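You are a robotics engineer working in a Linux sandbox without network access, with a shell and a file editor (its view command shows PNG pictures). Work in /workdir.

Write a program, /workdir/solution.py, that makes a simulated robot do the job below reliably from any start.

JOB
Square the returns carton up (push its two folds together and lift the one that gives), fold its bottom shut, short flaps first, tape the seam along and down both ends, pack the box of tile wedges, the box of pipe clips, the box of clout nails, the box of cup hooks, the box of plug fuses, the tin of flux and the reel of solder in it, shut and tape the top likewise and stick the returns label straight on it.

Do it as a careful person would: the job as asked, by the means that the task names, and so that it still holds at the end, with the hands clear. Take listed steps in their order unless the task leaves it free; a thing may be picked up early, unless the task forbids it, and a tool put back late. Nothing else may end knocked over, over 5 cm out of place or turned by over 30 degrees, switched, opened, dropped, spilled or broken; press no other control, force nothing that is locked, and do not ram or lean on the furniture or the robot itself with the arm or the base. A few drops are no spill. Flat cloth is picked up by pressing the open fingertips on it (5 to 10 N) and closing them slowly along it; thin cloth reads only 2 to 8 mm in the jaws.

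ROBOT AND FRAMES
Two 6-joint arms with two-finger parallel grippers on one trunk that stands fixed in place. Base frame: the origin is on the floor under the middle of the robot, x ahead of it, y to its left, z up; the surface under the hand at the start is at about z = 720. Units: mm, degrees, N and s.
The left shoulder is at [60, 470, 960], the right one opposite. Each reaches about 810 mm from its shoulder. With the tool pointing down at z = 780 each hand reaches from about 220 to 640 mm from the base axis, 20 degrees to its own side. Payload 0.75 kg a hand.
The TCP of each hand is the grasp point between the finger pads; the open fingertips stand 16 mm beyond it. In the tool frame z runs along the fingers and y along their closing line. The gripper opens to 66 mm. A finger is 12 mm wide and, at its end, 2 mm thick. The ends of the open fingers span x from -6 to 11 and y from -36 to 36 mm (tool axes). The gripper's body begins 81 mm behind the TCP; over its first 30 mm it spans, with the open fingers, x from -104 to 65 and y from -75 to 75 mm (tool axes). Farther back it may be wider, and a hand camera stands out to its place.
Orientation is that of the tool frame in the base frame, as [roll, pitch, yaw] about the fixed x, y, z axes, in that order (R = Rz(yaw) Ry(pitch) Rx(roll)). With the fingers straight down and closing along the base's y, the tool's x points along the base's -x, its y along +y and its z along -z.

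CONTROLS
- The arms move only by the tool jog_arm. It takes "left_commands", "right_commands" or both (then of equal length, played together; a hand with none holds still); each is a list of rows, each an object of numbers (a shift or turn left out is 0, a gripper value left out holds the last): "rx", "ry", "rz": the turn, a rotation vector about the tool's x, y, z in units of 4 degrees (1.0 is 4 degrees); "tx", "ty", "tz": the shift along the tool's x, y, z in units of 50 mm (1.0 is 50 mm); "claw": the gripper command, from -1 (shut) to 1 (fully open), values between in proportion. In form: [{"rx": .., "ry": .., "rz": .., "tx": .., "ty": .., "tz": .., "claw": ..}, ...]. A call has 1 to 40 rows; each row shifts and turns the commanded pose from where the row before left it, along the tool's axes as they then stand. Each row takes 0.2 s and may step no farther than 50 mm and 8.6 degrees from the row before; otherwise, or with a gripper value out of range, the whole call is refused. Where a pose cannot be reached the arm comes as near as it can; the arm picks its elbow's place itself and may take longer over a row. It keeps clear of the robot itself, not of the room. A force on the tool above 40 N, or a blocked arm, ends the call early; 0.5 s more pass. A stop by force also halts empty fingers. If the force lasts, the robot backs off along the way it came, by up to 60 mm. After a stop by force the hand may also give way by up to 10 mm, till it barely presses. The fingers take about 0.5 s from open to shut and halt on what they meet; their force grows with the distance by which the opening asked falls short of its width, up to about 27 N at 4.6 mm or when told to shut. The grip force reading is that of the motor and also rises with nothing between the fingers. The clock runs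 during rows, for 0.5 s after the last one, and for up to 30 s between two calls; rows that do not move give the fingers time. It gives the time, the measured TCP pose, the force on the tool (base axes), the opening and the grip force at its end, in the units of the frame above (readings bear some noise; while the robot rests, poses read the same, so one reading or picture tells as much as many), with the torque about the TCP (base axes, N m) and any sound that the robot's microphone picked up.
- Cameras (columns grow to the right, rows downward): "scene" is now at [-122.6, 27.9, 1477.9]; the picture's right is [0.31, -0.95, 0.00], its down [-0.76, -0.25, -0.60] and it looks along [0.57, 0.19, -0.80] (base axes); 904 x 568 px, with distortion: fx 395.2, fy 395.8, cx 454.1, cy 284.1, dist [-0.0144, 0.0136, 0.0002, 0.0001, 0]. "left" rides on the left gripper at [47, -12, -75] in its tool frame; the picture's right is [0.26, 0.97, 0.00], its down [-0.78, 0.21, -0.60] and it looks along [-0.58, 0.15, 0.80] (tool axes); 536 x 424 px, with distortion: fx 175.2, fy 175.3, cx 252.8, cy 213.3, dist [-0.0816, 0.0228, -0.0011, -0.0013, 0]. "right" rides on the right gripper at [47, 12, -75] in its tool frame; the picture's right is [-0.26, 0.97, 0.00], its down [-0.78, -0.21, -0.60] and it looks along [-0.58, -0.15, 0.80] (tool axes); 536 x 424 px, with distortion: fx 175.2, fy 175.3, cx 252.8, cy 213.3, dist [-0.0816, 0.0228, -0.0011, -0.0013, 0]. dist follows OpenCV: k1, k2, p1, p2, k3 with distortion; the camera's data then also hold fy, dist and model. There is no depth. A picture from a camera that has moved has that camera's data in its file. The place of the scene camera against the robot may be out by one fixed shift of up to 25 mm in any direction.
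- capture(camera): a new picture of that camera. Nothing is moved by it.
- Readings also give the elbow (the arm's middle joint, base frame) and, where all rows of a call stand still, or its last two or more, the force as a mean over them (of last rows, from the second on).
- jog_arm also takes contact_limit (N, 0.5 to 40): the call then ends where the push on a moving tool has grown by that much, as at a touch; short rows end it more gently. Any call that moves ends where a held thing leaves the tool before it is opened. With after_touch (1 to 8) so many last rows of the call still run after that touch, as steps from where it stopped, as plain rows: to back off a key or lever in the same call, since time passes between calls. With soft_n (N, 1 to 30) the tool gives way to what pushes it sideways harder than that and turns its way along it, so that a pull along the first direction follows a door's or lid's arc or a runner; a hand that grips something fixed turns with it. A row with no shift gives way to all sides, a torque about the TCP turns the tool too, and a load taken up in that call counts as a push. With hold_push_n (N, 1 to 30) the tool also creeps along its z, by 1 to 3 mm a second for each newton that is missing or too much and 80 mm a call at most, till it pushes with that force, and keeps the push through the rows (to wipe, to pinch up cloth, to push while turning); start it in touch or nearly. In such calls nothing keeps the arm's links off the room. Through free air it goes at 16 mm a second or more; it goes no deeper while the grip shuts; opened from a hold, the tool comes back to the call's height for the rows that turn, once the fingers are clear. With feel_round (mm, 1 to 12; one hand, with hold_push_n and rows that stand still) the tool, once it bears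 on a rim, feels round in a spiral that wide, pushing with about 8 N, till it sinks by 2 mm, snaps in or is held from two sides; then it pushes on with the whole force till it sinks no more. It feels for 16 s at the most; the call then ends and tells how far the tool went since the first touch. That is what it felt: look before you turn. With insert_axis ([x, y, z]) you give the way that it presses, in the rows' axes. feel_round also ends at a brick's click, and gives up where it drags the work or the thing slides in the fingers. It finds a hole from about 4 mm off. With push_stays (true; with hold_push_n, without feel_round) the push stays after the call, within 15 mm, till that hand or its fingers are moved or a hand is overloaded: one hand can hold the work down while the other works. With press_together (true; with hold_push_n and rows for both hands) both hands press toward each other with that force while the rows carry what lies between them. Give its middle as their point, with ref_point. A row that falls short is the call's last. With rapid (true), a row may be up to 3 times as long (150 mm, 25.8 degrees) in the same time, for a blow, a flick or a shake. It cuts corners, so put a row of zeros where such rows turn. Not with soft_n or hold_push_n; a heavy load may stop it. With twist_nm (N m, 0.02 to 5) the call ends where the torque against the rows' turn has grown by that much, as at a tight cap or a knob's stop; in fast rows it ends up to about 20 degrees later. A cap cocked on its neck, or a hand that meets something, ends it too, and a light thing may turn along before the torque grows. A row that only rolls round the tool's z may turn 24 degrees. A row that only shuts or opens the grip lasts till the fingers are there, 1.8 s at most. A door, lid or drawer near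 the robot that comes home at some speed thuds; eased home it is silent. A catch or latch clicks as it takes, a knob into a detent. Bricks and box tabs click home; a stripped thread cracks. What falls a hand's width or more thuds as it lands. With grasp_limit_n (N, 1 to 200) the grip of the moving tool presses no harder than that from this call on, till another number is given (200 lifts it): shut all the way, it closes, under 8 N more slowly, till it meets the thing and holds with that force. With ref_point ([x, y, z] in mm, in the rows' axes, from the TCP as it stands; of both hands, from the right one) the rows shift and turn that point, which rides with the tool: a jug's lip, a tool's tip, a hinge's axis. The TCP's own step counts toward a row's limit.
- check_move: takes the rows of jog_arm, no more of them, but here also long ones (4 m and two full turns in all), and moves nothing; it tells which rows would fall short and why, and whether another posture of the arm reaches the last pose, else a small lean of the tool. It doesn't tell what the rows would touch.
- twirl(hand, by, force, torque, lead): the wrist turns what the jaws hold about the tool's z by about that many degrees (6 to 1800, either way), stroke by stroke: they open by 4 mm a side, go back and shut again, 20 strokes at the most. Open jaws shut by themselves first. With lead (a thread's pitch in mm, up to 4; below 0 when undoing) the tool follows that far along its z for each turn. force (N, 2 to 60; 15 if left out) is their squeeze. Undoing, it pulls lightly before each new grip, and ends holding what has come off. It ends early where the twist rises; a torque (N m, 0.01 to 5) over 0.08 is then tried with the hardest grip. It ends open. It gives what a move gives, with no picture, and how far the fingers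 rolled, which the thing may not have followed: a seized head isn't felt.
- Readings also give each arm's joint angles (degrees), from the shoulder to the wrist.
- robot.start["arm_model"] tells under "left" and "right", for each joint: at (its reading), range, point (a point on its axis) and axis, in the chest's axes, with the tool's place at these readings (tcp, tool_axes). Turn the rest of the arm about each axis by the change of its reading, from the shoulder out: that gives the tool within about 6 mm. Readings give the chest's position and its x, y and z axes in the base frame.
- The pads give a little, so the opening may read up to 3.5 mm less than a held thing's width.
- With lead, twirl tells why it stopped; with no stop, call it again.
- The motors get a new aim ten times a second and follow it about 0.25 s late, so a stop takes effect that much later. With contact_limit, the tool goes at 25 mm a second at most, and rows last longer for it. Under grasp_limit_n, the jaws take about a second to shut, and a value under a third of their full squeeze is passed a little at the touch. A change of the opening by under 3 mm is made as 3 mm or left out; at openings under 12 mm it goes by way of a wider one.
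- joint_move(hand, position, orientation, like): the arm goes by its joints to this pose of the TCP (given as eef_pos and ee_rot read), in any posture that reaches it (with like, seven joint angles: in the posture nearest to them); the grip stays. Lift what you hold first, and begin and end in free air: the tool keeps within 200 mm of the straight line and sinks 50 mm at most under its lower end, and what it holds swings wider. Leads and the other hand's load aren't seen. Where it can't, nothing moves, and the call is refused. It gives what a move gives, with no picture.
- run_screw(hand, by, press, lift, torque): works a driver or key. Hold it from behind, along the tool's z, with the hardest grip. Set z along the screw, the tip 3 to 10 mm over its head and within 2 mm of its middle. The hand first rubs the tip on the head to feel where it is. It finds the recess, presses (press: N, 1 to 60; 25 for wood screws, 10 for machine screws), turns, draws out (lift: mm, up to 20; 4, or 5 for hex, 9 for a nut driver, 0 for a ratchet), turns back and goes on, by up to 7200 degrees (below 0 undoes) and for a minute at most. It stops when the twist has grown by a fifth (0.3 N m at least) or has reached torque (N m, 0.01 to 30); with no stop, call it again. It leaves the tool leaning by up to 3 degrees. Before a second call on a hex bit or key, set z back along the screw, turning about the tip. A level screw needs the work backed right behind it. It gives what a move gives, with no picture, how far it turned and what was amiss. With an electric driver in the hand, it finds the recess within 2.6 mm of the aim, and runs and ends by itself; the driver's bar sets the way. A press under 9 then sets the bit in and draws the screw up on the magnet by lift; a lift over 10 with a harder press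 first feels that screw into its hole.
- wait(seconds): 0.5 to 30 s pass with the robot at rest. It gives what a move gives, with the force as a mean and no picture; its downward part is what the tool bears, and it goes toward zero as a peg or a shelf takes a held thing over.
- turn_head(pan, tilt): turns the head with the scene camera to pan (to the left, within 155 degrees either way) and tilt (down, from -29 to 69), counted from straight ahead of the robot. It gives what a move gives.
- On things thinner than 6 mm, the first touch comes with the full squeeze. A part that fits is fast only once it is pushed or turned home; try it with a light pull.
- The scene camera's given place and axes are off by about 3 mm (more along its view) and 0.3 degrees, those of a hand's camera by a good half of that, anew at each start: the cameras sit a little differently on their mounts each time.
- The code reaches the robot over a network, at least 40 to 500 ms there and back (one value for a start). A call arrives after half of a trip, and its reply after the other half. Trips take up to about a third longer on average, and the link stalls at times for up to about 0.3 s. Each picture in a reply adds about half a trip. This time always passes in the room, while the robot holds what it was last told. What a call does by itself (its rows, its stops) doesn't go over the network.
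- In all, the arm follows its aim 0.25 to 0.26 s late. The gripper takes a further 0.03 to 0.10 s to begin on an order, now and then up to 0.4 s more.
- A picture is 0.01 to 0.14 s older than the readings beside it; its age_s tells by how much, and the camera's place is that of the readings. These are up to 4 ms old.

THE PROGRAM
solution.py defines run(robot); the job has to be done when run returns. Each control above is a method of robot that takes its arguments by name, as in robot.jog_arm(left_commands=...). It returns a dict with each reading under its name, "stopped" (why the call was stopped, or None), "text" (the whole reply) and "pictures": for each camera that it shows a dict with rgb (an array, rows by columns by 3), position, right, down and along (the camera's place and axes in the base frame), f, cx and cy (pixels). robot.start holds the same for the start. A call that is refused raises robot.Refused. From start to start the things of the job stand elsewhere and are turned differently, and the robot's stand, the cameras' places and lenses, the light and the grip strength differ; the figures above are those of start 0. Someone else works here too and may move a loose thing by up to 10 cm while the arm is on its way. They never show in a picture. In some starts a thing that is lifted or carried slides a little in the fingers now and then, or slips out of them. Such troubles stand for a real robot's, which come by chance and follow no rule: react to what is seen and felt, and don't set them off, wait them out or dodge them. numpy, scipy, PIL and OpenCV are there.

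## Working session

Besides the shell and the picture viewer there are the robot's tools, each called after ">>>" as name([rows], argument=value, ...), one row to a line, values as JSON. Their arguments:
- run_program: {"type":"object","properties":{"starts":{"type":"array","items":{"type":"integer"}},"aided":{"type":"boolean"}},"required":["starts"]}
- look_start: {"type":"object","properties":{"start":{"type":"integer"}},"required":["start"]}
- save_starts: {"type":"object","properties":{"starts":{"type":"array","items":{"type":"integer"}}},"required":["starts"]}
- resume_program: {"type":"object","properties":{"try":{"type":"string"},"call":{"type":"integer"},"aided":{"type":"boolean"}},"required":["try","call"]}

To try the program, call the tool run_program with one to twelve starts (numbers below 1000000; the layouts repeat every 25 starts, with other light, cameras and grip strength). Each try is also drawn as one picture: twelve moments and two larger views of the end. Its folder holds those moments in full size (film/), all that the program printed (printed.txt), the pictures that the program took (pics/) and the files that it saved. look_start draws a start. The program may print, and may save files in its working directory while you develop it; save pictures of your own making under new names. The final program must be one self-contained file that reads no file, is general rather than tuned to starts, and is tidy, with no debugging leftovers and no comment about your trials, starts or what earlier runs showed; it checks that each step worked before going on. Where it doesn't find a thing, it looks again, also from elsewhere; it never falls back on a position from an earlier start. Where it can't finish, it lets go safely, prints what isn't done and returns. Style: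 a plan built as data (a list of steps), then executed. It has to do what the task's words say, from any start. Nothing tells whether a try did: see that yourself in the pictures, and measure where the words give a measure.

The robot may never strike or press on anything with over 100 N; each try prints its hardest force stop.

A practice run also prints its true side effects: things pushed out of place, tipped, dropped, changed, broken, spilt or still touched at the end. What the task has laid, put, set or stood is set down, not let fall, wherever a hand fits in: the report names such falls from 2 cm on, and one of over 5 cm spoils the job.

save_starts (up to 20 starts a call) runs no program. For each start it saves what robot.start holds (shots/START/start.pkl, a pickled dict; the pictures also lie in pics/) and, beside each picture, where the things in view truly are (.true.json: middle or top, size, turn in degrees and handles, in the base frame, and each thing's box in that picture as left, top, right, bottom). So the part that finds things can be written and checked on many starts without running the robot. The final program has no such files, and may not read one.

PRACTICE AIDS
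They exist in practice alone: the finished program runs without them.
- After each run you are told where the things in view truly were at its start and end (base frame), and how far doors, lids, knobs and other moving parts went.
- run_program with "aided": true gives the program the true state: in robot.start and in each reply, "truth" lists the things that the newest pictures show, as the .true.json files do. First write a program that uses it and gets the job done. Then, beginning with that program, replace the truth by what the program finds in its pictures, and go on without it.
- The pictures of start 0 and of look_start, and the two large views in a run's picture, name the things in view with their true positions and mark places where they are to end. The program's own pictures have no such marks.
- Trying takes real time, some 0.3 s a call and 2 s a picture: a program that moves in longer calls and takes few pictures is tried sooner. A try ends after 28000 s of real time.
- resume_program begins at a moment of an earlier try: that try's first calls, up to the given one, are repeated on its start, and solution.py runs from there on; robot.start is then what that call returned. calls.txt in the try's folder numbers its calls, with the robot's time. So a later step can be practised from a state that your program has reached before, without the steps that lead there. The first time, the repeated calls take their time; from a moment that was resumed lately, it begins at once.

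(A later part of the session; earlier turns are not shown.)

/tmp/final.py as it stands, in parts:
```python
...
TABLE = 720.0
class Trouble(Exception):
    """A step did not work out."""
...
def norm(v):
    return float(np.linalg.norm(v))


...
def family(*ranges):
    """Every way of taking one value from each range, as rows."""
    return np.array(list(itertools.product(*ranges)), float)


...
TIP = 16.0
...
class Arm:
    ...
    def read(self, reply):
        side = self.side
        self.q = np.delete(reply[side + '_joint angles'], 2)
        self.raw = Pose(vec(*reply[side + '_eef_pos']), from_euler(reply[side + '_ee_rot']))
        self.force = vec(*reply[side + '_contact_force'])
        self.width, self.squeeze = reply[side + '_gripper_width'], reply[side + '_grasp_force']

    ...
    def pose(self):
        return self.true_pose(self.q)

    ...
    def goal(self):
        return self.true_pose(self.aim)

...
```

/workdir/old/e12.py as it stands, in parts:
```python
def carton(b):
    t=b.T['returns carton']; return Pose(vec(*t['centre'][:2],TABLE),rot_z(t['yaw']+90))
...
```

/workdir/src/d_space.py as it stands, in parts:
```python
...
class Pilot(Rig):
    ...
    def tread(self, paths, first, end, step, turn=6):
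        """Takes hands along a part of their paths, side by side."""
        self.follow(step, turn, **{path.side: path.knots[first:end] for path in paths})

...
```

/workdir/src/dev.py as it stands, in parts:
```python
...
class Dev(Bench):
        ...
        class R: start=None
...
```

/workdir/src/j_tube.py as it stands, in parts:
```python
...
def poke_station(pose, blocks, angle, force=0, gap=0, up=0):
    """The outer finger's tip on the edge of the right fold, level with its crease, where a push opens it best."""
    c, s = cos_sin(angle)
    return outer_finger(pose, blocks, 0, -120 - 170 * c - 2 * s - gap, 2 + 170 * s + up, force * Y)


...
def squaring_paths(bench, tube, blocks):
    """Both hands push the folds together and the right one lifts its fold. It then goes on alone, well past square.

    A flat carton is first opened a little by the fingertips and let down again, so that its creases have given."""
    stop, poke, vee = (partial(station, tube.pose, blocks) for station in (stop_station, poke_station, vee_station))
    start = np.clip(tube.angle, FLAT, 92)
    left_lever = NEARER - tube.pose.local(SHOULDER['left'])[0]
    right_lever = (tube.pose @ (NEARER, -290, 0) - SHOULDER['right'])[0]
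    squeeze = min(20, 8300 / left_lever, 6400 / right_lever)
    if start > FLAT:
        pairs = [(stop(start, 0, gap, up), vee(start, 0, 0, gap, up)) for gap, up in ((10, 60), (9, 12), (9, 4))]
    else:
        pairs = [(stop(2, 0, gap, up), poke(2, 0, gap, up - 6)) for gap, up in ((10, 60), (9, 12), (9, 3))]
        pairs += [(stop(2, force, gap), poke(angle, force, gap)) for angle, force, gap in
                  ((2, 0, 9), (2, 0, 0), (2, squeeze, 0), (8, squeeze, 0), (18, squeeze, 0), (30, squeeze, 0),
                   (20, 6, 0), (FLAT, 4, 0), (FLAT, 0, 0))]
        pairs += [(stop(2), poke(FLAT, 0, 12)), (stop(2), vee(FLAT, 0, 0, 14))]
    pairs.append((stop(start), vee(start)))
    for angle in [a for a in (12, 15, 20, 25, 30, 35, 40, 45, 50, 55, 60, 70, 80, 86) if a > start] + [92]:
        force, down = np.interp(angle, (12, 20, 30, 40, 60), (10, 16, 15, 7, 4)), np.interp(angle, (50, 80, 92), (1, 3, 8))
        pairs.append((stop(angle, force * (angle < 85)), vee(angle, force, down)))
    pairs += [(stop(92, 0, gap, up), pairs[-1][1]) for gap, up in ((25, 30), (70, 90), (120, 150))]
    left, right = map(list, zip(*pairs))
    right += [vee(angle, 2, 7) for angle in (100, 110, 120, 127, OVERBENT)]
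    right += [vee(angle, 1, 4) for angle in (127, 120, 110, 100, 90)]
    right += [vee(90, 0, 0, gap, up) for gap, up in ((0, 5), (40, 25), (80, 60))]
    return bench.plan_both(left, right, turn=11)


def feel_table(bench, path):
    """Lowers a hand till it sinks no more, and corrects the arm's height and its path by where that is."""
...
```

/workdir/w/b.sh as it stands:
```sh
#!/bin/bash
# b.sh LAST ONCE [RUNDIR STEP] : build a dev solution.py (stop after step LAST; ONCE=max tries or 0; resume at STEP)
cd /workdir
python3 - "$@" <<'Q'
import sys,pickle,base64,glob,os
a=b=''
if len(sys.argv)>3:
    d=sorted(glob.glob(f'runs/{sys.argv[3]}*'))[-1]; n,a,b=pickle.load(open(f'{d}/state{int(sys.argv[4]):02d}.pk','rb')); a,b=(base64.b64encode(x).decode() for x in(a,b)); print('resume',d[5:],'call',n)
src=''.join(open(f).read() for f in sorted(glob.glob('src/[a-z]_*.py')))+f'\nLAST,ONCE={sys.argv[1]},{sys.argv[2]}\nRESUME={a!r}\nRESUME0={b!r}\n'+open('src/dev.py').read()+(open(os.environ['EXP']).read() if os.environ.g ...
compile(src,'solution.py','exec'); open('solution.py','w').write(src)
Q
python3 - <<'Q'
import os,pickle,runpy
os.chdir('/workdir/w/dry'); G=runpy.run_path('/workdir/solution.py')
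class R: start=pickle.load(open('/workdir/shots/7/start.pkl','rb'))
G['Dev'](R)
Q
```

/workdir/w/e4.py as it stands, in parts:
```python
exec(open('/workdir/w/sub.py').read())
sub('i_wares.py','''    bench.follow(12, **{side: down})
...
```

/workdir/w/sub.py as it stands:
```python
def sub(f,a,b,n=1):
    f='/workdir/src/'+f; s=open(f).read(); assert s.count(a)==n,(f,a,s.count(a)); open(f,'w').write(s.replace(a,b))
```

```bash
cd /workdir; cat src/h_bench.py; cat src/z_plan.py; cat src/dev.py
```

```text
# ---------------------------------------------------------------- the things on the table

class Thing:
    """A thing on the table: its looks, the boxes that it fills, the hand on its side and where to search for it."""

    def __init__(self, name, parts, boxes, side, area, yaws):
        self.name, self.parts, self.boxes, self.side, self.area, self.yaws = name, parts, boxes, side, area, yaws
        self.middle = np.concatenate([part.points for part in parts]).mean(0)
        self.pose = self.near = None

    def lose(self):
        """Forgets the pose, but not the whereabouts."""
        if self.pose:
            self.pose, self.near = None, self.pose.p

    def blocks(self, pose=None):
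        return [block(pose or self.pose, low, high) for low, high in self.boxes]


class Ware(Thing):
    """One of the things to pack. Its pose lies under its middle, with x along its length.

    Its reach is how far from the shoulder an arm can still lift it."""

    def __init__(self, name, size, looks, paint, reach=750):
        self.size, self.round, self.reach = vec(*size), looks is not box_parts, reach
        self.slot, self.shifted = None, False
        half = self.size / 2 * (0.9 if self.round else 1)
        super().__init__(name, looks(size, paint), [((-half[0], -half[1], 0), (half[0], half[1], size[2]))], 'left',
                         ((170, -340), (780, 520)), range(0, 180, 15))
        self.grip, self.opening = max(size[2] - 20, 9), min(size[1] + 16, OPEN)


WARES = [('box of tile wedges', (75, 50, 36), box_parts, 'yellow'), ('box of pipe clips', (75, 48, 34), box_parts, 'blue'),
         ('box of clout nails', (70, 45, 32), box_parts, 'orange', 635), ('box of cup hooks', (70, 45, 28), box_parts, 'green'),
         ('box of plug fuses', (60, 40, 22), box_parts, 'purple'), ('tin of flux', (52, 52, 34), tin_parts, 'red'),
         ('reel of solder', (52, 52, 28), reel_parts, 'sooty')]
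REST = vec(0, -20, 112, 0, 88, 0)
HAND_CAMERA = vec(47, 0, -75)
ALL_OVER = ((250, 300), (250, 120), (520, 300), (540, 60), (540, -160), (280, -300))
LEAFLET_LEAN = 30
TRUNK = block(WORLD, (-300, -560, 830), (150, 560, 960))


class Bench(Pilot):
    """The robot and what it has seen on its table."""

    def __init__(self, robot):
        super().__init__(robot)
        self.wares = [Ware(*row) for row in WARES]
        self.gun = Thing('tape gun', GUN_PARTS, [((-60, -12, 0), (80, 12, 45)), ((76, -30, 0), (188, 80, 56)),
                                                 ((180, -48, 0), (249, 10, 56))],
                         'right', ((140, -700), (640, -160)), range(-48, 49, 6))
        self.label = Thing('returns label', LABEL_PARTS, [((-26, -60, 0), (84, 60, 76)), ((-57, -40, 60), (-26, 40, 76))],
                           'right', ((400, -620), (820, -60)), range(-54, 55, 6))
        self.carton = self.reserved = self.gun_home = self.label_grip = None
        self.low, self.high = vec(175, -900), vec(700, 900)
        self.unexplored = [block(WORLD, (175, -900, TABLE), (900, 900, 815)), block(WORLD, (690, -600, TABLE), (900, 600, 1020))]
        self.leaflet, self.chance = [], np.random.default_rng(0)

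    def loose(self, but=None):
        """The wares that lie on the table."""
        return [ware for ware in self.wares if ware.pose and ware.slot is None and ware is not but]

    def fixtures(self, but=None):
        known = [thing for thing in (self.gun, self.label) if thing.pose and thing is not but]
        return self.unexplored + self.leaflet + [box for thing in known for box in thing.blocks()]

    def things(self, but=None):
        return self.fixtures(but) + [box for ware in self.loose(but) for box in ware.blocks()]

    def obstacles(self, but=None):
        return self.things(but) + ([self.carton.hull()] if self.carton else [])

    def reach_for(self, *paths):
        for path in paths:
            self.approach(path, self.obstacles())

    def rest(self, *sides):
        for side in sides or SIDES:
            arm = self.arms[side]
            self.travel(side, REST, self.obstacles())
            if not arm.load.weight and (not arm.exact or norm(arm.pose.p - arm.goal.p) > 12):
                self.pin(side)

    def capture(self, camera):
        return View(self, camera, self.call('capture', camera=camera)['pictures'][camera])

    def look(self):
        """A picture of the table with the arms out of the way."""
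        self.rest()
        return self.capture('scene')

    def peek(self, side, point, toward=None, along=np.zeros(3)):
        """A picture of a point from a hand camera near it: if need be from a given side, and rather along an axis."""
        poses, costs = [], []
        for bearing, slope in family(range(0, 360, 30), (35, 55, 80)):
            back = rot_z(bearing) @ rot_y(-slope) @ X
            hidden = screens(self.carton.hull(), point + 230 * back, point + 25 * back)
            if back @ toward > 0.45 if toward is not None else not hidden:
                turns = [frame(-back, x=X + 0.01) @ rot_z(roll) @ rot_y(45) for roll in range(0, 360, 30)]
                poses += [Pose(point + 230 * back - R @ HAND_CAMERA, R) for R in turns]
                costs += [-10 * min(abs(back @ along), 0.55)] * len(turns)
        if not poses:
            raise OutOfReach(f'the carton hides {point.round()}')
        station = Station(stack(poses), OPEN, NO_PUSH, self.obstacles() + [TOP, TRUNK], (), np.array(costs))
        self.reach_for(self.plan(side, [station], want=30))
        return self.capture(side)

    def look_at(self, *spots, axes=None):
        """Pictures of spots on the table, each from the nearer hand that can get there.

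        They are taken roughly along the x of some axes, or else from a new side each time."""
        views = []
        for x, y, *_ in spots:
            along = rot_z(self.chance.uniform(0, 360)) @ X if axes is None else axes @ rot_z(self.chance.uniform(-25, 25)) @ X
            for side in SIDES if y > 0 else SIDES[::-1]:
                with suppress(OutOfReach):
                    views.append(self.peek(side, vec(x, y, TABLE + 20), along=along))
                    self.rest(side)
                    break
        return views

    def sight(self, thing, views, pose=None, slack=6, size=110):
        """How a thing suits the best of some pictures, near a pose or else near where it was last seen."""
        pose = pose or thing.pose
        neighbours = [ware.blocks()[0] for ware in self.loose(thing) if norm(ware.pose.p - pose.p) < 130]
        views = [view.behind(self.carton.hull(), *neighbours) for view in views]
        return fit(lambda: thing.parts, best_views(views, pose @ thing.middle, 4), pose, slack=slack, size=size, leash=30)

    def leads(self, thing, views, near):
        """How a thing suits some pictures at the spots where it may lie, the best first; only near a place, if one is given.

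        The first picture is the scene camera's. It is also searched alone, since less is hidden in it."""
        area = thing.area if near is None else (near[:2] - 135, near[:2] + 135)
        views, taken, fits = [view.behind(self.carton.hull()) for view in views], self.obstacles()[len(self.unexplored):], []
        for some in [views[:1], views][:len(views)]:
            poses = [pose for pose in search(thing.parts, some, *area, thing.yaws, 20)
                     if gap_to_blocks(Balls((pose @ thing.middle)[None], np.zeros(1)), taken) > 12]
            fits += [self.sight(thing, views, pose, slack=12, size=70) for pose in poses[:8]
                     if all(norm(pose.p - f.pose.p) > 8 for f in fits)]
        return sorted((f for f in fits if f.seen > 0.25 and f.merit > 0.4), key=lambda f: (not sure(f), -f.merit - f.proof))

    def find(self, thing, views):
        """Finds a thing in some pictures, or else in further ones: of its whereabouts and at last of the whole table.

        A lead that leaves a doubt, or that only one picture shows, is looked at from close by."""
        thing.lose()
        views, near = list(views), thing.near
        for spots, around in [((), near), *[((near,), near)] * (near is not None), (ALL_OVER, None)]:
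            views += self.look_at(*spots)
            for lead in self.leads(thing, views, around)[:2]:
                close = [] if sure(lead) and len(views) > 1 else self.look_at(lead.pose @ thing.middle, axes=lead.pose.R)
                views += close
                for seen in (self.sight(thing, some, lead.pose) for some in (views, close) if some):
                    if sure(seen):
                        thing.pose = seen.pose
                        return
        raise Trouble(f'the {thing.name} is nowhere to be seen')

    def review(self, *things):
        """Looks whether the carton and some things, or else all unpacked wares, are still where they were."""
        view = self.look()
        self.follow_carton(view)
        things = things or [ware for ware in self.wares if ware.slot is None]
        for thing in things:
            seen = thing.pose and self.sight(thing, [view])
            if seen and seen.seen > 0.6 and seen.quality < POOR:
                thing.lose()
            elif seen and seen.seen > 0.6 and norm(seen.pose.p - thing.pose.p) > 6:
                thing.pose = seen.pose
        for thing in things:
            if not thing.pose:
                self.find(thing, [view])
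        return view

    def confirm(self, thing, view):
        """The pose at which a picture from close by shows a thing. It has to be about the known one."""
        seen = self.sight(thing, [view], size=150)
        if seen.quality < POOR or norm(seen.pose.p - thing.pose.p) > 25:
            thing.lose()
            raise Trouble(f'the {thing.name} is not where it was')
        return seen.pose

    def sight_carton(self, view, pose=None, shape=()):
        """How the carton suits a picture. Where a shape tells the long flaps' folds, they are fitted too."""
        carton = self.carton
        if isinstance(carton, Tube):
            return fit(tube_parts, [view], pose or carton.pose, (carton.angle,), size=260)
        return fit(lambda *folds: carton_parts(carton.top, {**carton.folds, **dict(zip(LONG, folds))}), [view],
                   pose or carton.pose, shape, size=260)

    def follow_carton(self, view):
        """Updates the carton from a picture. It may have been shifted, and its long flaps may stand a little askew."""
        carton = self.carton
        seen = self.sight_carton(view)
        if seen.quality < 0.72 or norm(seen.pose.p - carton.pose.p) > 20:
            tries = [self.sight_carton(view, carton.pose @ slid(*shift, 0)) for shift in family((-60, 60), (-60, 60))]
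            seen = max([seen, *tries], key=lambda f: f.weight)
        if seen.quality < 0.72 and isinstance(carton, Carton):
            folds = [carton.folds[flap] for flap in LONG]
            bent = self.sight_carton(view, seen.pose, folds)
            seen = bent if np.abs(np.subtract(bent.shape, folds)).max() < 30 else seen
        if seen.quality < 0.6:
            raise Trouble('the carton does not look as it should')
        carton.pose = seen.pose
        if isinstance(carton, Tube):
            carton.angle = max(abs(seen.shape[0]), 2)


# ---------------------------------------------------------------- getting ready

SURVEY = np.array([[25, -10, 145, 70, 45, 15], [-5, -15, 150, 100, 30, -110], [55, 25, 120, 75, -65, -45],
                   [30, -10, 130, 160, 35, 40], [35, 40, 55, 165, -85, 150], [20, 0, 100, 50, 55, 140],
                   [70, 10, 125, -80, 80, 120], [65, 10, 130, -80, 40, 0], [70, 20, 115, -60, 95, -40],
                   [40, 15, 60, -5, 95, 10], [10, 45, 70, 85, 90, -30], [5, -5, 110, -50, 35, -60]], float)


def survey(bench):
    """Calibrates arms and cameras on pictures from many postures, and finds every thing in them."""
    bench.call('turn_head', pan=-5, tilt=52)
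    views = [bench.look()]
    for side in SIDES:
        for q in SURVEY:
            bench.travel(side, q, bench.obstacles())
            views.append(bench.capture(side))
        bench.rest(side)
    matches = find_matches(views)
    if calibrate(bench, views, matches) < 500:
        raise Trouble('the pictures have too little in common')
    for camera in ('scene', *SIDES):
        bench.whites[camera] = table_colour([view for view in views if view.camera == camera])
    views[0] = bench.look()
    bench.carton = Tube(search(tube_parts(2), views[:1], (220, -240), (560, 160), range(-40, 41, 5), 1)[0], 2)
    bench.follow_carton(views[0])
    for thing in (bench.label, bench.gun, *bench.wares):
        bench.find(thing, views)
        if thing is bench.label:
            note_leaflet(bench, triangulated(views, matches))
    level(bench, views)
    take_stock(bench)


def note_leaflet(bench, spots):
    """The leaflet leans at the back, left of the label. Spots on its face tell where."""
    x, _, z = spots[np.all(np.abs(spots - (800, 100, 880)) < (240, 200, 100), axis=1)].T
    if len(x) < 30:
        raise Trouble('the back of the table does not show')
    foot = np.median(x - (z - TABLE) * math.tan(math.radians(LEAFLET_LEAN)))
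    face = Pose(vec(foot - 10, 0, TABLE), rot_y(LEAFLET_LEAN))
    bench.leaflet, bench.high = [block(face, (0, bench.label.pose.p[1] + 90, 0), (200, 600, 330))], vec(foot - 15, 900)


def take_stock(bench):
    """Notes the gun's place, and how far the things show the table to reach."""
    bench.unexplored, bench.gun_home = [], bench.gun.pose
    spread = np.concatenate([corners(box) for box in bench.obstacles()[len(bench.leaflet):]])[:, :2]
    bench.low, bench.high[1] = spread.min(0), spread[:, 1].max()


def level(bench, views):
    """Corrects the heights of arms and cameras, so that the wares are seen to stand on the table."""
    close = [view for view in views if view.camera == 'left']
    lift = np.median([fit(lambda up, parts=ware.parts: [part._replace(points=part.points + up * Z) for part in parts],
                          best_views(close, ware.pose @ ware.middle, 7), ware.pose, (0,), slack=6, size=110).shape[0]
                      for ware in bench.wares])
    for shift in (bench.left.base, bench.right.base, bench.head_shift):
        shift[2] -= np.clip(lift, -8, 8)
    for view in views:
        view.place()
    for thing in (bench.label, bench.gun, *bench.wares):
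        thing.pose = bench.sight(thing, [view for view in views if view.camera != other(thing.side)], slack=4).pose


def check_survey(bench):
    bench.review(bench.label, bench.gun, *bench.wares)


def work_sites(bench):
    """Where the carton stands to have its bottom shut, to be packed and to have its top shut."""
    x = bench.low[0] + 125
    packing = on_table(max(x, 345), np.interp(x, (345, 420), (-25, 20)), np.interp(x, (345, 420), (160, 150)))
    return on_table(max(x, 389), -62, 163), packing, on_table(max(x, 412), -55, 152)


# ---------------------------------------------------------------- the plan

Step = namedtuple('Step', 'words act check tries', defaults=(5,))
PLAN = [
    Step('find the things', survey, check_survey, 3),
    Step('clear the working room', clear_table, check_cleared, 10),
    Step('lay the flat carton where it can open', lay_out, check_laid_out),
    Step('square the carton up', square, check_square),
    Step('stand it bottom up', stand, partial(check_site, number=0)),
    Step('fold the bottom shut', fold_bottom, check_flaps),
    Step('tape the bottom', tape, check_tape, 9),
    Step('turn the carton over', turn_over, partial(check_site, number=1)),
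    *(Step(f'pack the {row[0]}', partial(pack, number=i), partial(check_packed, number=i), 8) for i, row in enumerate(WARES)),
    Step('slide the carton clear of the robot', partial(keep_site, number=2), partial(check_site, number=2)),
    Step('fold the top shut', fold_top, check_flaps),
    Step('tape the top', tape, check_tape, 9),
    Step('stick the label on', stick_label, check_label),
    Step('press the label down', press_label, check_label_straight, 2),
    Step('leave the tape gun in its place', settle_gun, check_gun),
]


def back_out(bench, side):
    """Takes a hand out of touch: straight up if it has or had the gun, else back the way it came."""
    arm = bench.arms[side]
    with_gun = arm.load is GUN_LOAD
    if arm.held and arm.width < arm.held.width - 8:
        arm.held.thing.near = arm.pose.p
        arm.load, arm.held = NO_LOAD, None
    if not arm.held and arm.load is not LABEL_LOAD and arm.opening == SHUT and arm.width > 1.5:
        bench.grip(**{side: min(arm.width + 16, OPEN)})
    apart = np.array([np.abs(q - arm.aim).sum() for q in arm.trail or [arm.aim]])
    trail = arm.trail[:1 + np.argmax(apart < apart.min() + 3)]
    if with_gun:
        bench.move(10, right=arm.goal.shifted(max(0, 1000 - arm.goal.p[2], 40) * Z))
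    elif len(trail) > 1:
        bench.follow(14, **{side: [Knot(q) for q in trail[::-1]]})


def recover(bench):
    """Gets both hands free and empty after something has gone wrong."""
    for side in sorted(SIDES[::-1], key=lambda side: bench.arms[side].held is not None) * 3:
        with suppress(Trouble, bench.robot.Refused):
            back_out(bench, side)
            if bench.arms[side].held:
                put_back(bench, side)
            bench.rest(side)


def carry_out(bench, step):
    """Does a step and checks it, again if need be. Tells whether it worked."""
    for _ in range(step.tries):
        try:
            step.act(bench)
            step.check(bench)
            return True
        except (Trouble, bench.robot.Refused) as trouble:
            print(f'{step.words}: {trouble}')
            recover(bench)
    return False


def lower(bench, side):
    """Sets what a hand holds down on the nearest free spot of the table."""
    arm = bench.arms[side]
    thing, tool, home, width, _ = arm.held
    for shift in sorted(family(range(-150, 151, 30), range(-150, 151, 30), (0,)), key=norm)[1:]:
        footprint = joined(*(ground(box, 5) for box in thing.blocks(home.shifted(shift))))
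        inside = np.all((footprint.centres[:, :2] > bench.low) & (footprint.centres[:, :2] < bench.high))
        if inside and gap_to_blocks(footprint, bench.obstacles()) > 0:
            arm.held = Held(thing, tool.shifted(shift), home.shifted(shift), width)
            with suppress(OutOfReach):
                return put_back(bench, side)


def give_up(bench):
    """Lets go of whatever a hand still has, low over where it came from, and takes the hands clear."""
    recover(bench)
    with suppress(Trouble, bench.robot.Refused):
        if bench.right.load is LABEL_LOAD:
            return_label(bench)
        for side, arm in bench.arms.items():
            if arm.held:
                lower(bench, side)
    recover(bench)


def run(robot):
    bench = Bench(robot)
    for number, step in enumerate(PLAN):
        if not carry_out(bench, step):
            give_up(bench)
            print('Not done:', '; '.join(later.words for later in PLAN[number:]))
            return
    print('The job is done.')

# ======== DEV ONLY
import pickle,base64,time,traceback,io,sys
I_=lambda v:','.join('%d'%round(x) for x in v)
P_=lambda P:I_([*P.p[:2],yaw_of(P)])
def getcal(s): return [s.left.zero,s.left.base,s.left.mount,s.right.zero,s.right.base,s.right.mount,s.head_shift,s.head_mount]
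class PK(pickle.Pickler):
    def persistent_id(s,o):
        if isinstance(o,type) and globals().get(o.__name__) is o and o.__module__==Pose.__module__: return o.__name__
        if isinstance(o,Thing): return 'thing:'+o.name
        if isinstance(o,Load):
            for n in('NO_LOAD','GUN_LOAD','LABEL_LOAD'):
                if o is globals()[n]: return n
class UPK(pickle.Unpickler):
    def persistent_load(s,n): return type('F',(),{'__new__':lambda *a:None}) if n=='Fit' else s.things[n[6:]] if n.startswith('thing:') else globals()[n]
class Dev(Bench):
    def __init__(s,robot):
        s.n=0; s.snd=[]; s.log=open('log.txt','w'); s.T={}; s.last=robot.start; s.tag=''; s.first=0
        if not RESUME: Bench.__init__(s,robot); return
        class R: start=None
        u=UPK(io.BytesIO(base64.b64decode(RESUME))); last=pickle.load(io.BytesIO(base64.b64decode(RESUME0))); R.start=last; Bench.__init__(s,R); s.robot=robot
        u.things={t.name:t for t in(s.gun,s.label,*s.wares)}; st=u.load()
        for h in SIDES: s.arms[h].__dict__.update(st['arms'][h].__dict__)
        for n,d in st['things'].items(): u.things[n].__dict__.update(d)
        s.__dict__.update(st['own']); s.last=last
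    def keep(s,i):
        s.first=i; skip=('robot','log','texts','arms','left','right','wares','gun','label','last','lastfit')
        st=dict(arms=s.arms,things={t.name:{k:v for k,v in t.__dict__.items() if k in('pose','slot','last')} for t in(s.gun,s.label,*s.wares)},own={k:v for k,v in s.__dict__.items() if k not in skip})
        f=io.BytesIO(); PK(f).dump(st); pickle.dump((s.n,f.getvalue(),pickle.dumps(s.plain())),open(f'state{i:02d}.pk','wb'))
    def plain(s): return {k:v for k,v in s.last.items() if k not in('pictures','truth','arm_model')}
    def say(s,*a): print(*a,file=s.log,flush=True)
    def call(s,control,**k):
        s.n+=1
        try: r=Bench.call(s,control,**k)
        except s.robot.Refused as e: s.say('   REFUSED',control,str(e)[:200]); raise
        if 'left_eef_pos' in r: s.last=r
        s.snd+=['SHORT '+v[:6]+v[-32:] for k_,v in r.items() if 'out of reach' in k_]
        s.texts=getattr(s,'texts',None) or open('texts.txt','w'); print(s.n,control,{k_:v for k_,v in r.items() if isinstance(v,str) or k_=='stopped'},file=s.texts,flush=True)
        if r.get('heard'): s.snd.append('heard:'+r['heard'][:60])
        if control=='capture':
            for t in r.get('truth') or []: s.T[t['name']]=dict(t,seen=s.n)
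            c=k['camera']; pickle.dump(dict(cal=getcal(s),pic=r['pictures'][c],truth=r.get('truth'),read=s.plain(),whites=dict(s.whites)),open(f'c{s.n:03d}_{c}.pkl','wb'))
            o=[]
            for n,t in s.T.items():
                if t['seen']!=s.n or c!='scene': continue
                if n=='returns carton': o.append(f"C {I_(t['centre'])} y{t['yaw']:.0f} t{t['tilt']}")
                elif 'now' in t: o.append(''.join(w[0] for w in n.split()[2:])+f"={t['now']:.0f}")
            s.say(f'   [{s.n}{c[0]}]',*sorted(o))
        return r
    def show(s,hs):
        snd,s.snd=s.snd,[]; f=sys._getframe(2)
        while f.f_code.co_name in('play','follow','tread','move','approach','reach_for','retreat','grip'): f=f.f_back
        s.say(s.n,s.tag or f.f_code.co_name,*[f"{h[0].upper()} {I_(a.pose.p)} e {I_(a.pose.p-a.goal.p)} r{a.pose.angle_to(a.goal):.0f}{' Q'+I_(a.q-a.aim) if np.abs(a.q-a.aim).max()>8 else ''} F {I_(a.force)} w{a.width:.0f}" for h in hs for a in [s.arms[h]]],*snd); s.tag=''
    def play(s,rows,tries=3):
        try: Bench.play(s,rows,tries)
        except Trouble as e: s.say('   TROUBLE',str(e)[:150]); s.show(list(rows)); raise
        s.show(list(rows))
    def grip(s,**k): Bench.grip(s,**k); s.tag='grip'; s.show(list(k))
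    def true(s,th):
        t=s.T.get('red tape gun' if th is s.gun else th.name)
        if not t or not th.pose: return ''
        P=on_table(*t['handles'][0][:2],t['yaw']) if th is s.gun else on_table(*t['centre'][:2],t['yaw']+90*(th is s.label))
        return 'err '+I_([*(th.pose.p-P.p)[:2],wrap(yaw_of(th.pose)-yaw_of(P),1 if getattr(th,'round',0) else 180)])
    def sight(s,*a,**k): s.lastfit=Bench.sight(s,*a,**k); return s.lastfit
    def confirm(s,th,view):
        was=th.pose
        try: return Bench.confirm(s,th,view)
        finally: now,th.pose=th.pose,s.lastfit.pose; s.say('   hand sees',th.name,'q%.2f'%s.lastfit.quality,P_(was),'->',P_(s.lastfit.pose),s.true(th)); th.pose=now
    def find(s,th,views):
        Bench.find(s,th,views); s.say('   find',th.name,len(views),P_(th.pose)+' q%.2f m%.2f p%.2f'%s.lastfit[2:5],s.true(th))
    def leads(s,th,views,near):
        L=Bench.leads(s,th,views,near)
        if not L or not sure(L[0]): s.say('   leads',th.name,len(views),[P_(f.pose)+' q%.2f m%.2f p%.2f s%.2f'%f[2:6] for f in L[:2]])
        return L
    def sight_carton(s,*a,**k): f=Bench.sight_carton(s,*a,**k); s.say('   carton',P_(s.carton.pose),'->',P_(f.pose),I_(f.shape),'q%.2f'%f.quality); return f
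def _wrap(name,tell):
    f=globals()[name]
    def g(*a,**k): r=f(*a,**k); tell(r,*a); return r
    globals()[name]=g
B=[]
_wrap('tape_cover',lambda r,*a:B[0].say('   cover %.2f'%r))
_wrap('stuck_label',lambda r,*a:B[0].say('   label',I_([*B[0].carton.pose.local(r.pose.p)[:2],wrap(yaw_of(r.pose)-yaw_of(B[0].carton.pose),180)]),'q%.2f'%r.quality))
_wrap('calibrate',lambda r,*a:B[0].say('   calibrated',r))
_wrap('sight_tube',lambda r,b:b.say('   tube',P_(b.carton.pose),'%.0f'%b.carton.angle))
def run(robot):
    b=Dev(robot); B[:]=[b]; globals()['print']=lambda *a,**k:(__import__('builtins').print(*a,**k),k or b.say('!!',*a))
    try:
        for i,step in list(enumerate(PLAN))[b.first:LAST+1]:
            b.keep(i); b.say(f"== {i} {step.words} n={b.n} t={b.last.get('t',0):.0f} cpu={time.process_time():.0f}")
            if ONCE: step=step._replace(tries=ONCE)
            if not carry_out(b,step): print('FAILED at',i); give_up(b); return
        b.keep(i+1); b.say(f"== end n={b.n} t={b.last.get('t',0):.0f} cpu={time.process_time():.0f}"); print('done')
    except Exception: b.say(traceback.format_exc()[-900:]); print('CRASH',traceback.format_exc()[-200:])
_wrap('feel_table',lambda r,b,p:b.say('   felt',p.side,np.round(b.arms[p.side].base,1)))
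def resync(b):
    for a in b.arms.values(): a.read(b.robot.start); a.restart(); a.opening=a.width if a.width>3 else 0
    b.rest()
_take=take_gun
def take_gun(b):
    _take(b); b.capture('scene')
```

```bash
cd /workdir; cat src/b_motion.py; cat w/lg.sh; cat x/tmp.py
```

```text
# ---------------------------------------------------------------- moving the arms

STIFFNESS = vec(75, 265, 227, 80, 150, 12)
# How far each joint rests from its aim: by its load, by friction and by friction under load; and the doubt in that.
LAG = np.array([[0, 0.08, 0.04, 0.3, 0.15, 0], [0.12, 0.2, 0.1, 0.25, 0.2, 0.2], [0, 0.07, 0.09, 0, 0, 0]]).T
LAG_DOUBT = np.array([[0.01, 0.08, 0.06, 0.6, 0.5, 0.01], [0.08] * 6, [0.01, 0.03, 0.03, 0.01, 0.01, 0.01]]).T
OPEN, SHUT = 66.0, 0.0
NO_PUSH = np.zeros(3)
Way = namedtuple('Way', 'pose opening push', defaults=(None, NO_PUSH))
Knot = namedtuple('Knot', 'q opening push', defaults=(None, NO_PUSH))
Load = namedtuple('Load', 'balls weight centre point up')
NO_LOAD = Load(np.zeros((0, 4)), 0.0, np.zeros(3), TIP * Z, None)


def gravity_torques(side, q):
    k = links(side, q)
    fore = unit(k.wrist - k.elbow)
    masses = [(0.8, (SHOULDER[side] + k.elbow) / 2, 2), (0.45, k.elbow + 120 * fore, 3),
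              (0.35, k.wrist - 40 * fore, 4), (0.8, k.wrist + 85 * k.tool.R[:, 2], 6)]
    origins = [SHOULDER[side], SHOULDER[side], k.elbow, k.wrist, k.wrist, k.wrist]
    out = np.zeros(6)
    for mass, at, joints in masses:
        for i in range(joints):
            arm, axis = at - origins[i], k.axes[i]
            out[i] += 9.81e-3 * mass * (arm[0] * axis[1] - arm[1] * axis[0])
    return out


def lag_terms(side, q, drag):
    weight = gravity_torques(side, q)
    return np.column_stack([weight, -drag, -drag * np.abs(weight)])


def across(orders):
    """Joint aims of the arms (row, arm, joint), changed so that a wrist passes its straight posture in one pure step.

    Returns all but the first, each with the number of the row that it stems from."""
    orders[..., 4] = np.copysign(np.maximum(np.abs(orders[..., 4]), 2), orders[..., 4])
    out, stems = [], []
    for i, (a, b) in enumerate(zip(orders, orders[1:])):
        passing = a[:, 4] * b[:, 4] < 0
        for end in (a, b) if passing.any() else ():
            out.append((a + b) / 2)
            out[-1][passing, 4] = np.copysign(2, end[passing, 4])
        out.append(b)
        stems += [i] * (len(out) - len(stems))
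    return list(zip(out, stems))


class Arm:
    """One arm: turns true tool poses into commands and readings into true poses."""

    def __init__(self, side):
        self.side = side
        self.zero, self.base, self.mount = np.zeros(6), np.zeros(3), np.zeros(6)
        self.sent = self.order = self.aim = self.q = None
        self.lag, self.rests, self.exact = LAG.copy(), [], False
        self.load, self.borne, self.held, self.trail = NO_LOAD, 0.0, None, []
        self.drag, self.push, self.opening = np.zeros(6), np.zeros(3), OPEN

    def read(self, reply):
        side = self.side
        self.q = np.delete(reply[side + '_joint angles'], 2)
        self.raw = Pose(vec(*reply[side + '_eef_pos']), from_euler(reply[side + '_ee_rot']))
        self.force = vec(*reply[side + '_contact_force'])
        self.width, self.squeeze = reply[side + '_gripper_width'], reply[side + '_grasp_force']

    def restart(self):
        """Takes the measured pose for the commanded one, as the robot does after a stop."""
        self.sent, self.order, self.aim, self.exact = self.raw, self.q, self.q, False
        self.drag, self.push = np.zeros(6), np.zeros(3)

    def fall_short(self, before, after, text):
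        """Works out what stays commanded when a row between two joint aims ends as a reply's text tells."""
        short = re.search(r'short by ([\d.]+)', text)
        length = norm(links(self.side, before).tool.p - links(self.side, after).tool.p) + 1e-6
        self.order = after + min(float(short.group(1)) / length if short else 0, 1) * (before - after)
        if short and abs(self.q[4]) < 5:
            self.order += (self.q[3] - self.order[3]) * vec(0, 0, 0, 1, 0, -1)
        self.sent = links(self.side, self.order).tool

    def true_pose(self, q):
        return links(self.side, q + self.zero).tool.shifted(self.base)

    @property
    def pose(self):
        return self.true_pose(self.q)

    @property
    def goal(self):
        return self.true_pose(self.aim)

    @property
    def abandoned(self):
        """Whether the robot has dropped the commanded pose unannounced: the arm stands far off it with no force."""
        return abs(self.q[0] - self.order[0]) > 5 and norm(self.force) < 6

    def options(self, pose):
        return postures(self.side, pose.shifted(-self.base)) - self.zero

    def solve(self, pose, near):
        q = min(self.options(pose), key=lambda a: np.abs(a - near).sum())
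        if margin(q) < 1:
            raise OutOfReach(f'the {self.side} hand cannot reach {pose.p.round()}')
        return q

    def learn(self):
        """Refits the joints' lag to where the arm has come to rest in free air."""
        if self.borne or abs(self.q[4]) < 12 or self.q[2] < 35 or np.abs(self.q - self.order).max() > 4:
            return
        self.rests.append((lag_terms(self.side, self.q, self.drag), self.q - self.order))
        terms, errors = map(np.array, zip(*self.rests))
        for i in range(6):
            prior = (0.3 / LAG_DOUBT[i]) ** 2
            self.lag[i] = np.linalg.solve(terms[:, i].T @ terms[:, i] + np.diag(prior),
                                          terms[:, i].T @ errors[:, i] + prior * LAG[i])

    def head_for(self, knot):
        """The joint aims that make the soft joints stand at a knot while the tool bears its load and pushes."""
        self.drag = np.clip(self.drag + (knot.q - self.aim) / 0.4, -1, 1)
        self.aim, self.push = knot.q, knot.push
        self.borne += np.clip(self.load.weight - self.borne, -1.5, 1.5)
        R, lift = links(self.side, self.aim).tool.R, self.borne * Z
        torque = np.cross(R @ self.load.point, self.push) + np.cross(R @ self.load.centre, lift)
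        give = np.degrees(jacobian(self.side, self.aim).T @ np.append(self.push + lift, torque) / 1000 / STIFFNESS)
        order = self.aim + give - (self.lag * lag_terms(self.side, self.aim, self.drag)).sum(1)
        order[2] = max(order[2], UPPER_BEND + 6)
        return np.clip(order, LIMITS[:, 0] + 0.5, LIMITS[:, 1] - 0.5)

    def row(self, order, opening):
        """The row for jog_arm that leads on to the given joint aims."""
        delta = self.sent.inverse() @ links(self.side, order).tool
        turn = to_rotvec(delta.R)
        part = min(1, 49.5 / (norm(delta.p) + 1e-9), 8.55 / (norm(turn) + 1e-9))
        shift, turn = part * delta.p, part * turn
        self.sent, self.order = self.sent @ Pose(shift, from_rotvec(turn)), order
        row = dict(zip(('tx', 'ty', 'tz', 'rx', 'ry', 'rz'), [*(shift / 50).tolist(), *(turn / 4).tolist()]))
        if opening is not None:
            row['claw'], self.opening = claw(opening), opening
        return row


def slack(knots):
    """Knots that leave the jaws as they are and do not push."""
    return [Knot(knot.q) for knot in knots]


def moved(side, knots, shift):
    """Knots with the tool shifted a little."""
    def move(q):
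        slopes = jacobian(side, q) * np.repeat((1, 200), 3)[:, None]
        return q + np.degrees(np.linalg.solve(slopes.T @ slopes + 100 * np.eye(6), shift @ slopes[:3]))

    return [knot._replace(q=move(knot.q)) for knot in knots]


def shortfalls(reply):
    """What a reply tells of rows that were out of reach, by hand."""
    return {key.split()[0]: text for key, text in reply.items() if 'out of reach' in key}


def claw(opening):
    return float(2 * opening / OPEN - 1)


class Rig:
    """The robot with both arms."""

    def __init__(self, robot):
        self.robot = robot
        self.arms = {side: Arm(side) for side in SIDES}
        self.left, self.right = self.arms['left'], self.arms['right']
        self.head_shift, self.head_mount, self.whites, self.heard = np.zeros(3), np.zeros(6), {}, ''
        for arm in self.arms.values():
            arm.read(robot.start)
            arm.restart()

    def call(self, control, **arguments):
        reply = getattr(self.robot, control)(**arguments)
        if 'left_eef_pos' in reply:
            for arm in self.arms.values():
                arm.read(reply)
                arm.exact &= arm.side not in shortfalls(reply)
        self.heard += reply.get('heard') or ''
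        if reply.get('stopped') or not shortfalls(reply) and any(arm.abandoned for arm in self.arms.values()):
            for arm in self.arms.values():
                arm.restart()
            raise Trouble(reply.get('stopped') or 'an arm was blocked after its last row')
        return reply

    def move(self, step=30, turn=6, **ways):
        """Takes one or both hands straight to a pose or Way each."""
        ways = {side: way if isinstance(way, Way) else Way(way) for side, way in ways.items()}
        count = max(max(norm(way.pose.p - self.arms[side].goal.p) / 25, way.pose.angle_to(self.arms[side].goal) / 8, 1)
                    for side, way in ways.items())
        knots = {}
        for side, way in ways.items():
            arm = self.arms[side]
            knots[side] = [Knot(arm.aim)]
            for f in np.linspace(0, 1, math.ceil(count) + 1)[1:]:
                q = arm.solve(arm.goal.toward(way.pose, f), knots[side][-1].q)
                knots[side].append(Knot(q, way.opening, arm.push + f * (way.push - arm.push)))
        self.follow(step, turn, **{side: run[1:] for side, run in knots.items()})

    def follow(self, step=30, turn=6, **knots):
        """Takes one or both arms through Knots, side by side, at most step mm and turn degrees in a row."""
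        rows = {side: [] for side in knots}
        last = {side: Knot(self.arms[side].aim, None, self.arms[side].push) for side in knots}
        for pair in zip(*knots.values()):
            target = dict(zip(knots, pair))
            count = max(self.rows_needed(side, last[side], knot, step, turn) for side, knot in target.items())
            for side, (q, opening, push) in target.items():
                rows[side] += [Knot(last[side].q + f * (q - last[side].q), opening,
                                    last[side].push + f * (push - last[side].push)) for f in np.arange(1, count + 1) / count]
            last = target
        self.play(rows)

    @staticmethod
    def rows_needed(side, a, b, step, turn):
        poses = [links(side, q).tool for q in np.linspace(a.q, b.q, 5)]
        pace = max(max(norm(u.p - v.p) / step, u.angle_to(v) / turn) for u, v in zip(poses, poses[1:]))
        return math.ceil(max(4 * pace, np.abs(b.q - a.q).max() / 8, norm(b.push - a.push) / 5, 1) - 0.05)

    def play(self, knots, tries=3):
        """Sends one row for each knot. An arm that sticks at its straight wrist is bent through it from where it is."""
        arms = [self.arms[side] for side in knots]
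        for arm in arms:
            arm.trail += [knot.q for knot in knots[arm.side]]
        orders = [[arm.order] + [arm.head_for(knot) for knot in knots[arm.side]] for arm in arms]
        rows = across(np.array(orders).swapaxes(0, 1))
        while rows:
            passed = [[arm.order for arm in arms]] + [order for order, _ in rows[:40]]
            reply = self.call('jog_arm', **{arm.side + '_commands': [arm.row(order[i], knots[arm.side][stem].opening)
                                                                    for order, stem in rows[:40]] for i, arm in enumerate(arms)})
            short = shortfalls(reply)
            if not short:
                rows = rows[40:]
                continue
            number, tries = min(int(re.search(r'\d+', text).group()) for text in short.values()), tries - 1
            for arm, before, after in zip(arms, passed[number - 1], passed[number]):
                arm.fall_short(before, after, short.get(arm.side, ''))
            if not tries or any(abs(self.arms[side].q[4]) > 5 for side in short):
                for arm in arms:
                    arm.aim, arm.push = arm.q, NO_PUSH
                raise Trouble('an arm fell short at ' + ' and '.join(short.values()))
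            through = np.array([arm.order for arm in arms])
            through[:, 4] = passed[number][:, 4]
            rows = [(through, rows[number - 1][1])] + rows[number - 1:]

    def pin(self, side):
        """Tells the robot an arm's present aim outright, so that it is known exactly again."""
        arm = self.arms[side]
        pose = links(side, arm.order).tool
        self.call('joint_move', hand=side, position=pose.p.tolist(), orientation=to_euler(pose.R),
                  like=np.insert(arm.order, 2, 0).tolist())
        arm.sent, arm.exact = pose, True

    def grip(self, **openings):
        """Sets the jaws' openings while the hands stay as they are."""
        self.call('jog_arm', **{side + '_commands': [{'claw': claw(opening)}] for side, opening in openings.items()})
        for side, opening in openings.items():
            self.arms[side].opening = opening

#!/bin/bash
# lg.sh RUN[:START] [STEP]
IFS=: read a b <<< "$1"
R=$(ls -d /workdir/runs/$(printf %03d $a)_start${b:-*} | tail -1)
sed -E 's/ (bbf|btf|fbf|ftf|lbf|ltf|rbf|rtf)=-?[01]\b//g; s/ w0//g; s/ r[01] / /g; s/ t0//; s/  +/ /g; s/; the commanded pose.*//' $R/log.txt | awk -v s="$2" '/^== /{on=($2==s)} s==""||on' | grep -v "${V:-travel\|feel_t\|back_out\|grip [LR]\|^ \[[0-9]*[slr]\]$}" | cut -c1-${W:-170}
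UPV=8.5
UP=float(os.environ.get('UP',0)) if 0 else UPV
def crack(bench, paths):
    def span():
        return bench.carton.pose.R[:, 1] @ (bench.left.pose.p - bench.right.pose.p)
    def tip(): return (bench.right.pose@family((-6,11),(-35,-33),(TIP,))).min(0)[2]-TABLE
    for path in paths:
        feel_table(bench, path)
    paths[1].knots[2:9]=moved('right',paths[1].knots[2:9],UP*Z)
    bench.tread(paths, 2, 5, 4); bench.say('   tip %.1f'%tip())
    bench.tread(paths, 5, 6, 4); bench.say('   tip %.1f'%tip())
    flat = span()
    for i in (6,7,8):
        bench.tread(paths, i, i+1, 4); bench.say('   span %.0f'%(span()-flat))
    gave = span() < flat - 15 and norm(bench.left.pose.p - bench.left.goal.p) < 30
    bench.tread(paths, 9, 14, 7)
    raise Trouble('gave %s'%gave)
```

```bash
cd /workdir; python3 - <<'Q'
exec(open('/workdir/w/sub.py').read())
sub('j_tube.py',"2 + 170 * s + up, force * Y)","4 + 170 * s + up, force * Y)")
sub('j_tube.py',"poke(2, 0, gap, up - 6))","poke(2, 0, gap, up - 8))")
Q
cat > x/tmp.py <<'Q'
def crack(bench, paths):
    def span():
        return bench.carton.pose.R[:, 1] @ (bench.left.pose.p - bench.right.pose.p)
    def tip(): return (bench.right.pose@family((-6,11),(-35,-33),(TIP,))).min(0)[2]-TABLE
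    for path in paths:
        feel_table(bench, path)
    bench.tread(paths, 2, 6, 4); t=tip()
    flat = span()
    bench.tread(paths, 6, 8, 4); a=span()-flat
    bench.tread(paths, 8, 9, 4)
    gave = span() < flat - 15 and norm(bench.left.pose.p - bench.left.goal.p) < 30
    print('CRACK tip %.1f span18 %.1f span30 %.1f'%(t,a,span()-flat),gave)
    bench.tread(paths, 9, 14, 7)
    if not gave:
        raise Trouble('the folds have not given')
Q
EXP=x/tmp.py w/b.sh 3 0
```

```text
(no output)
```

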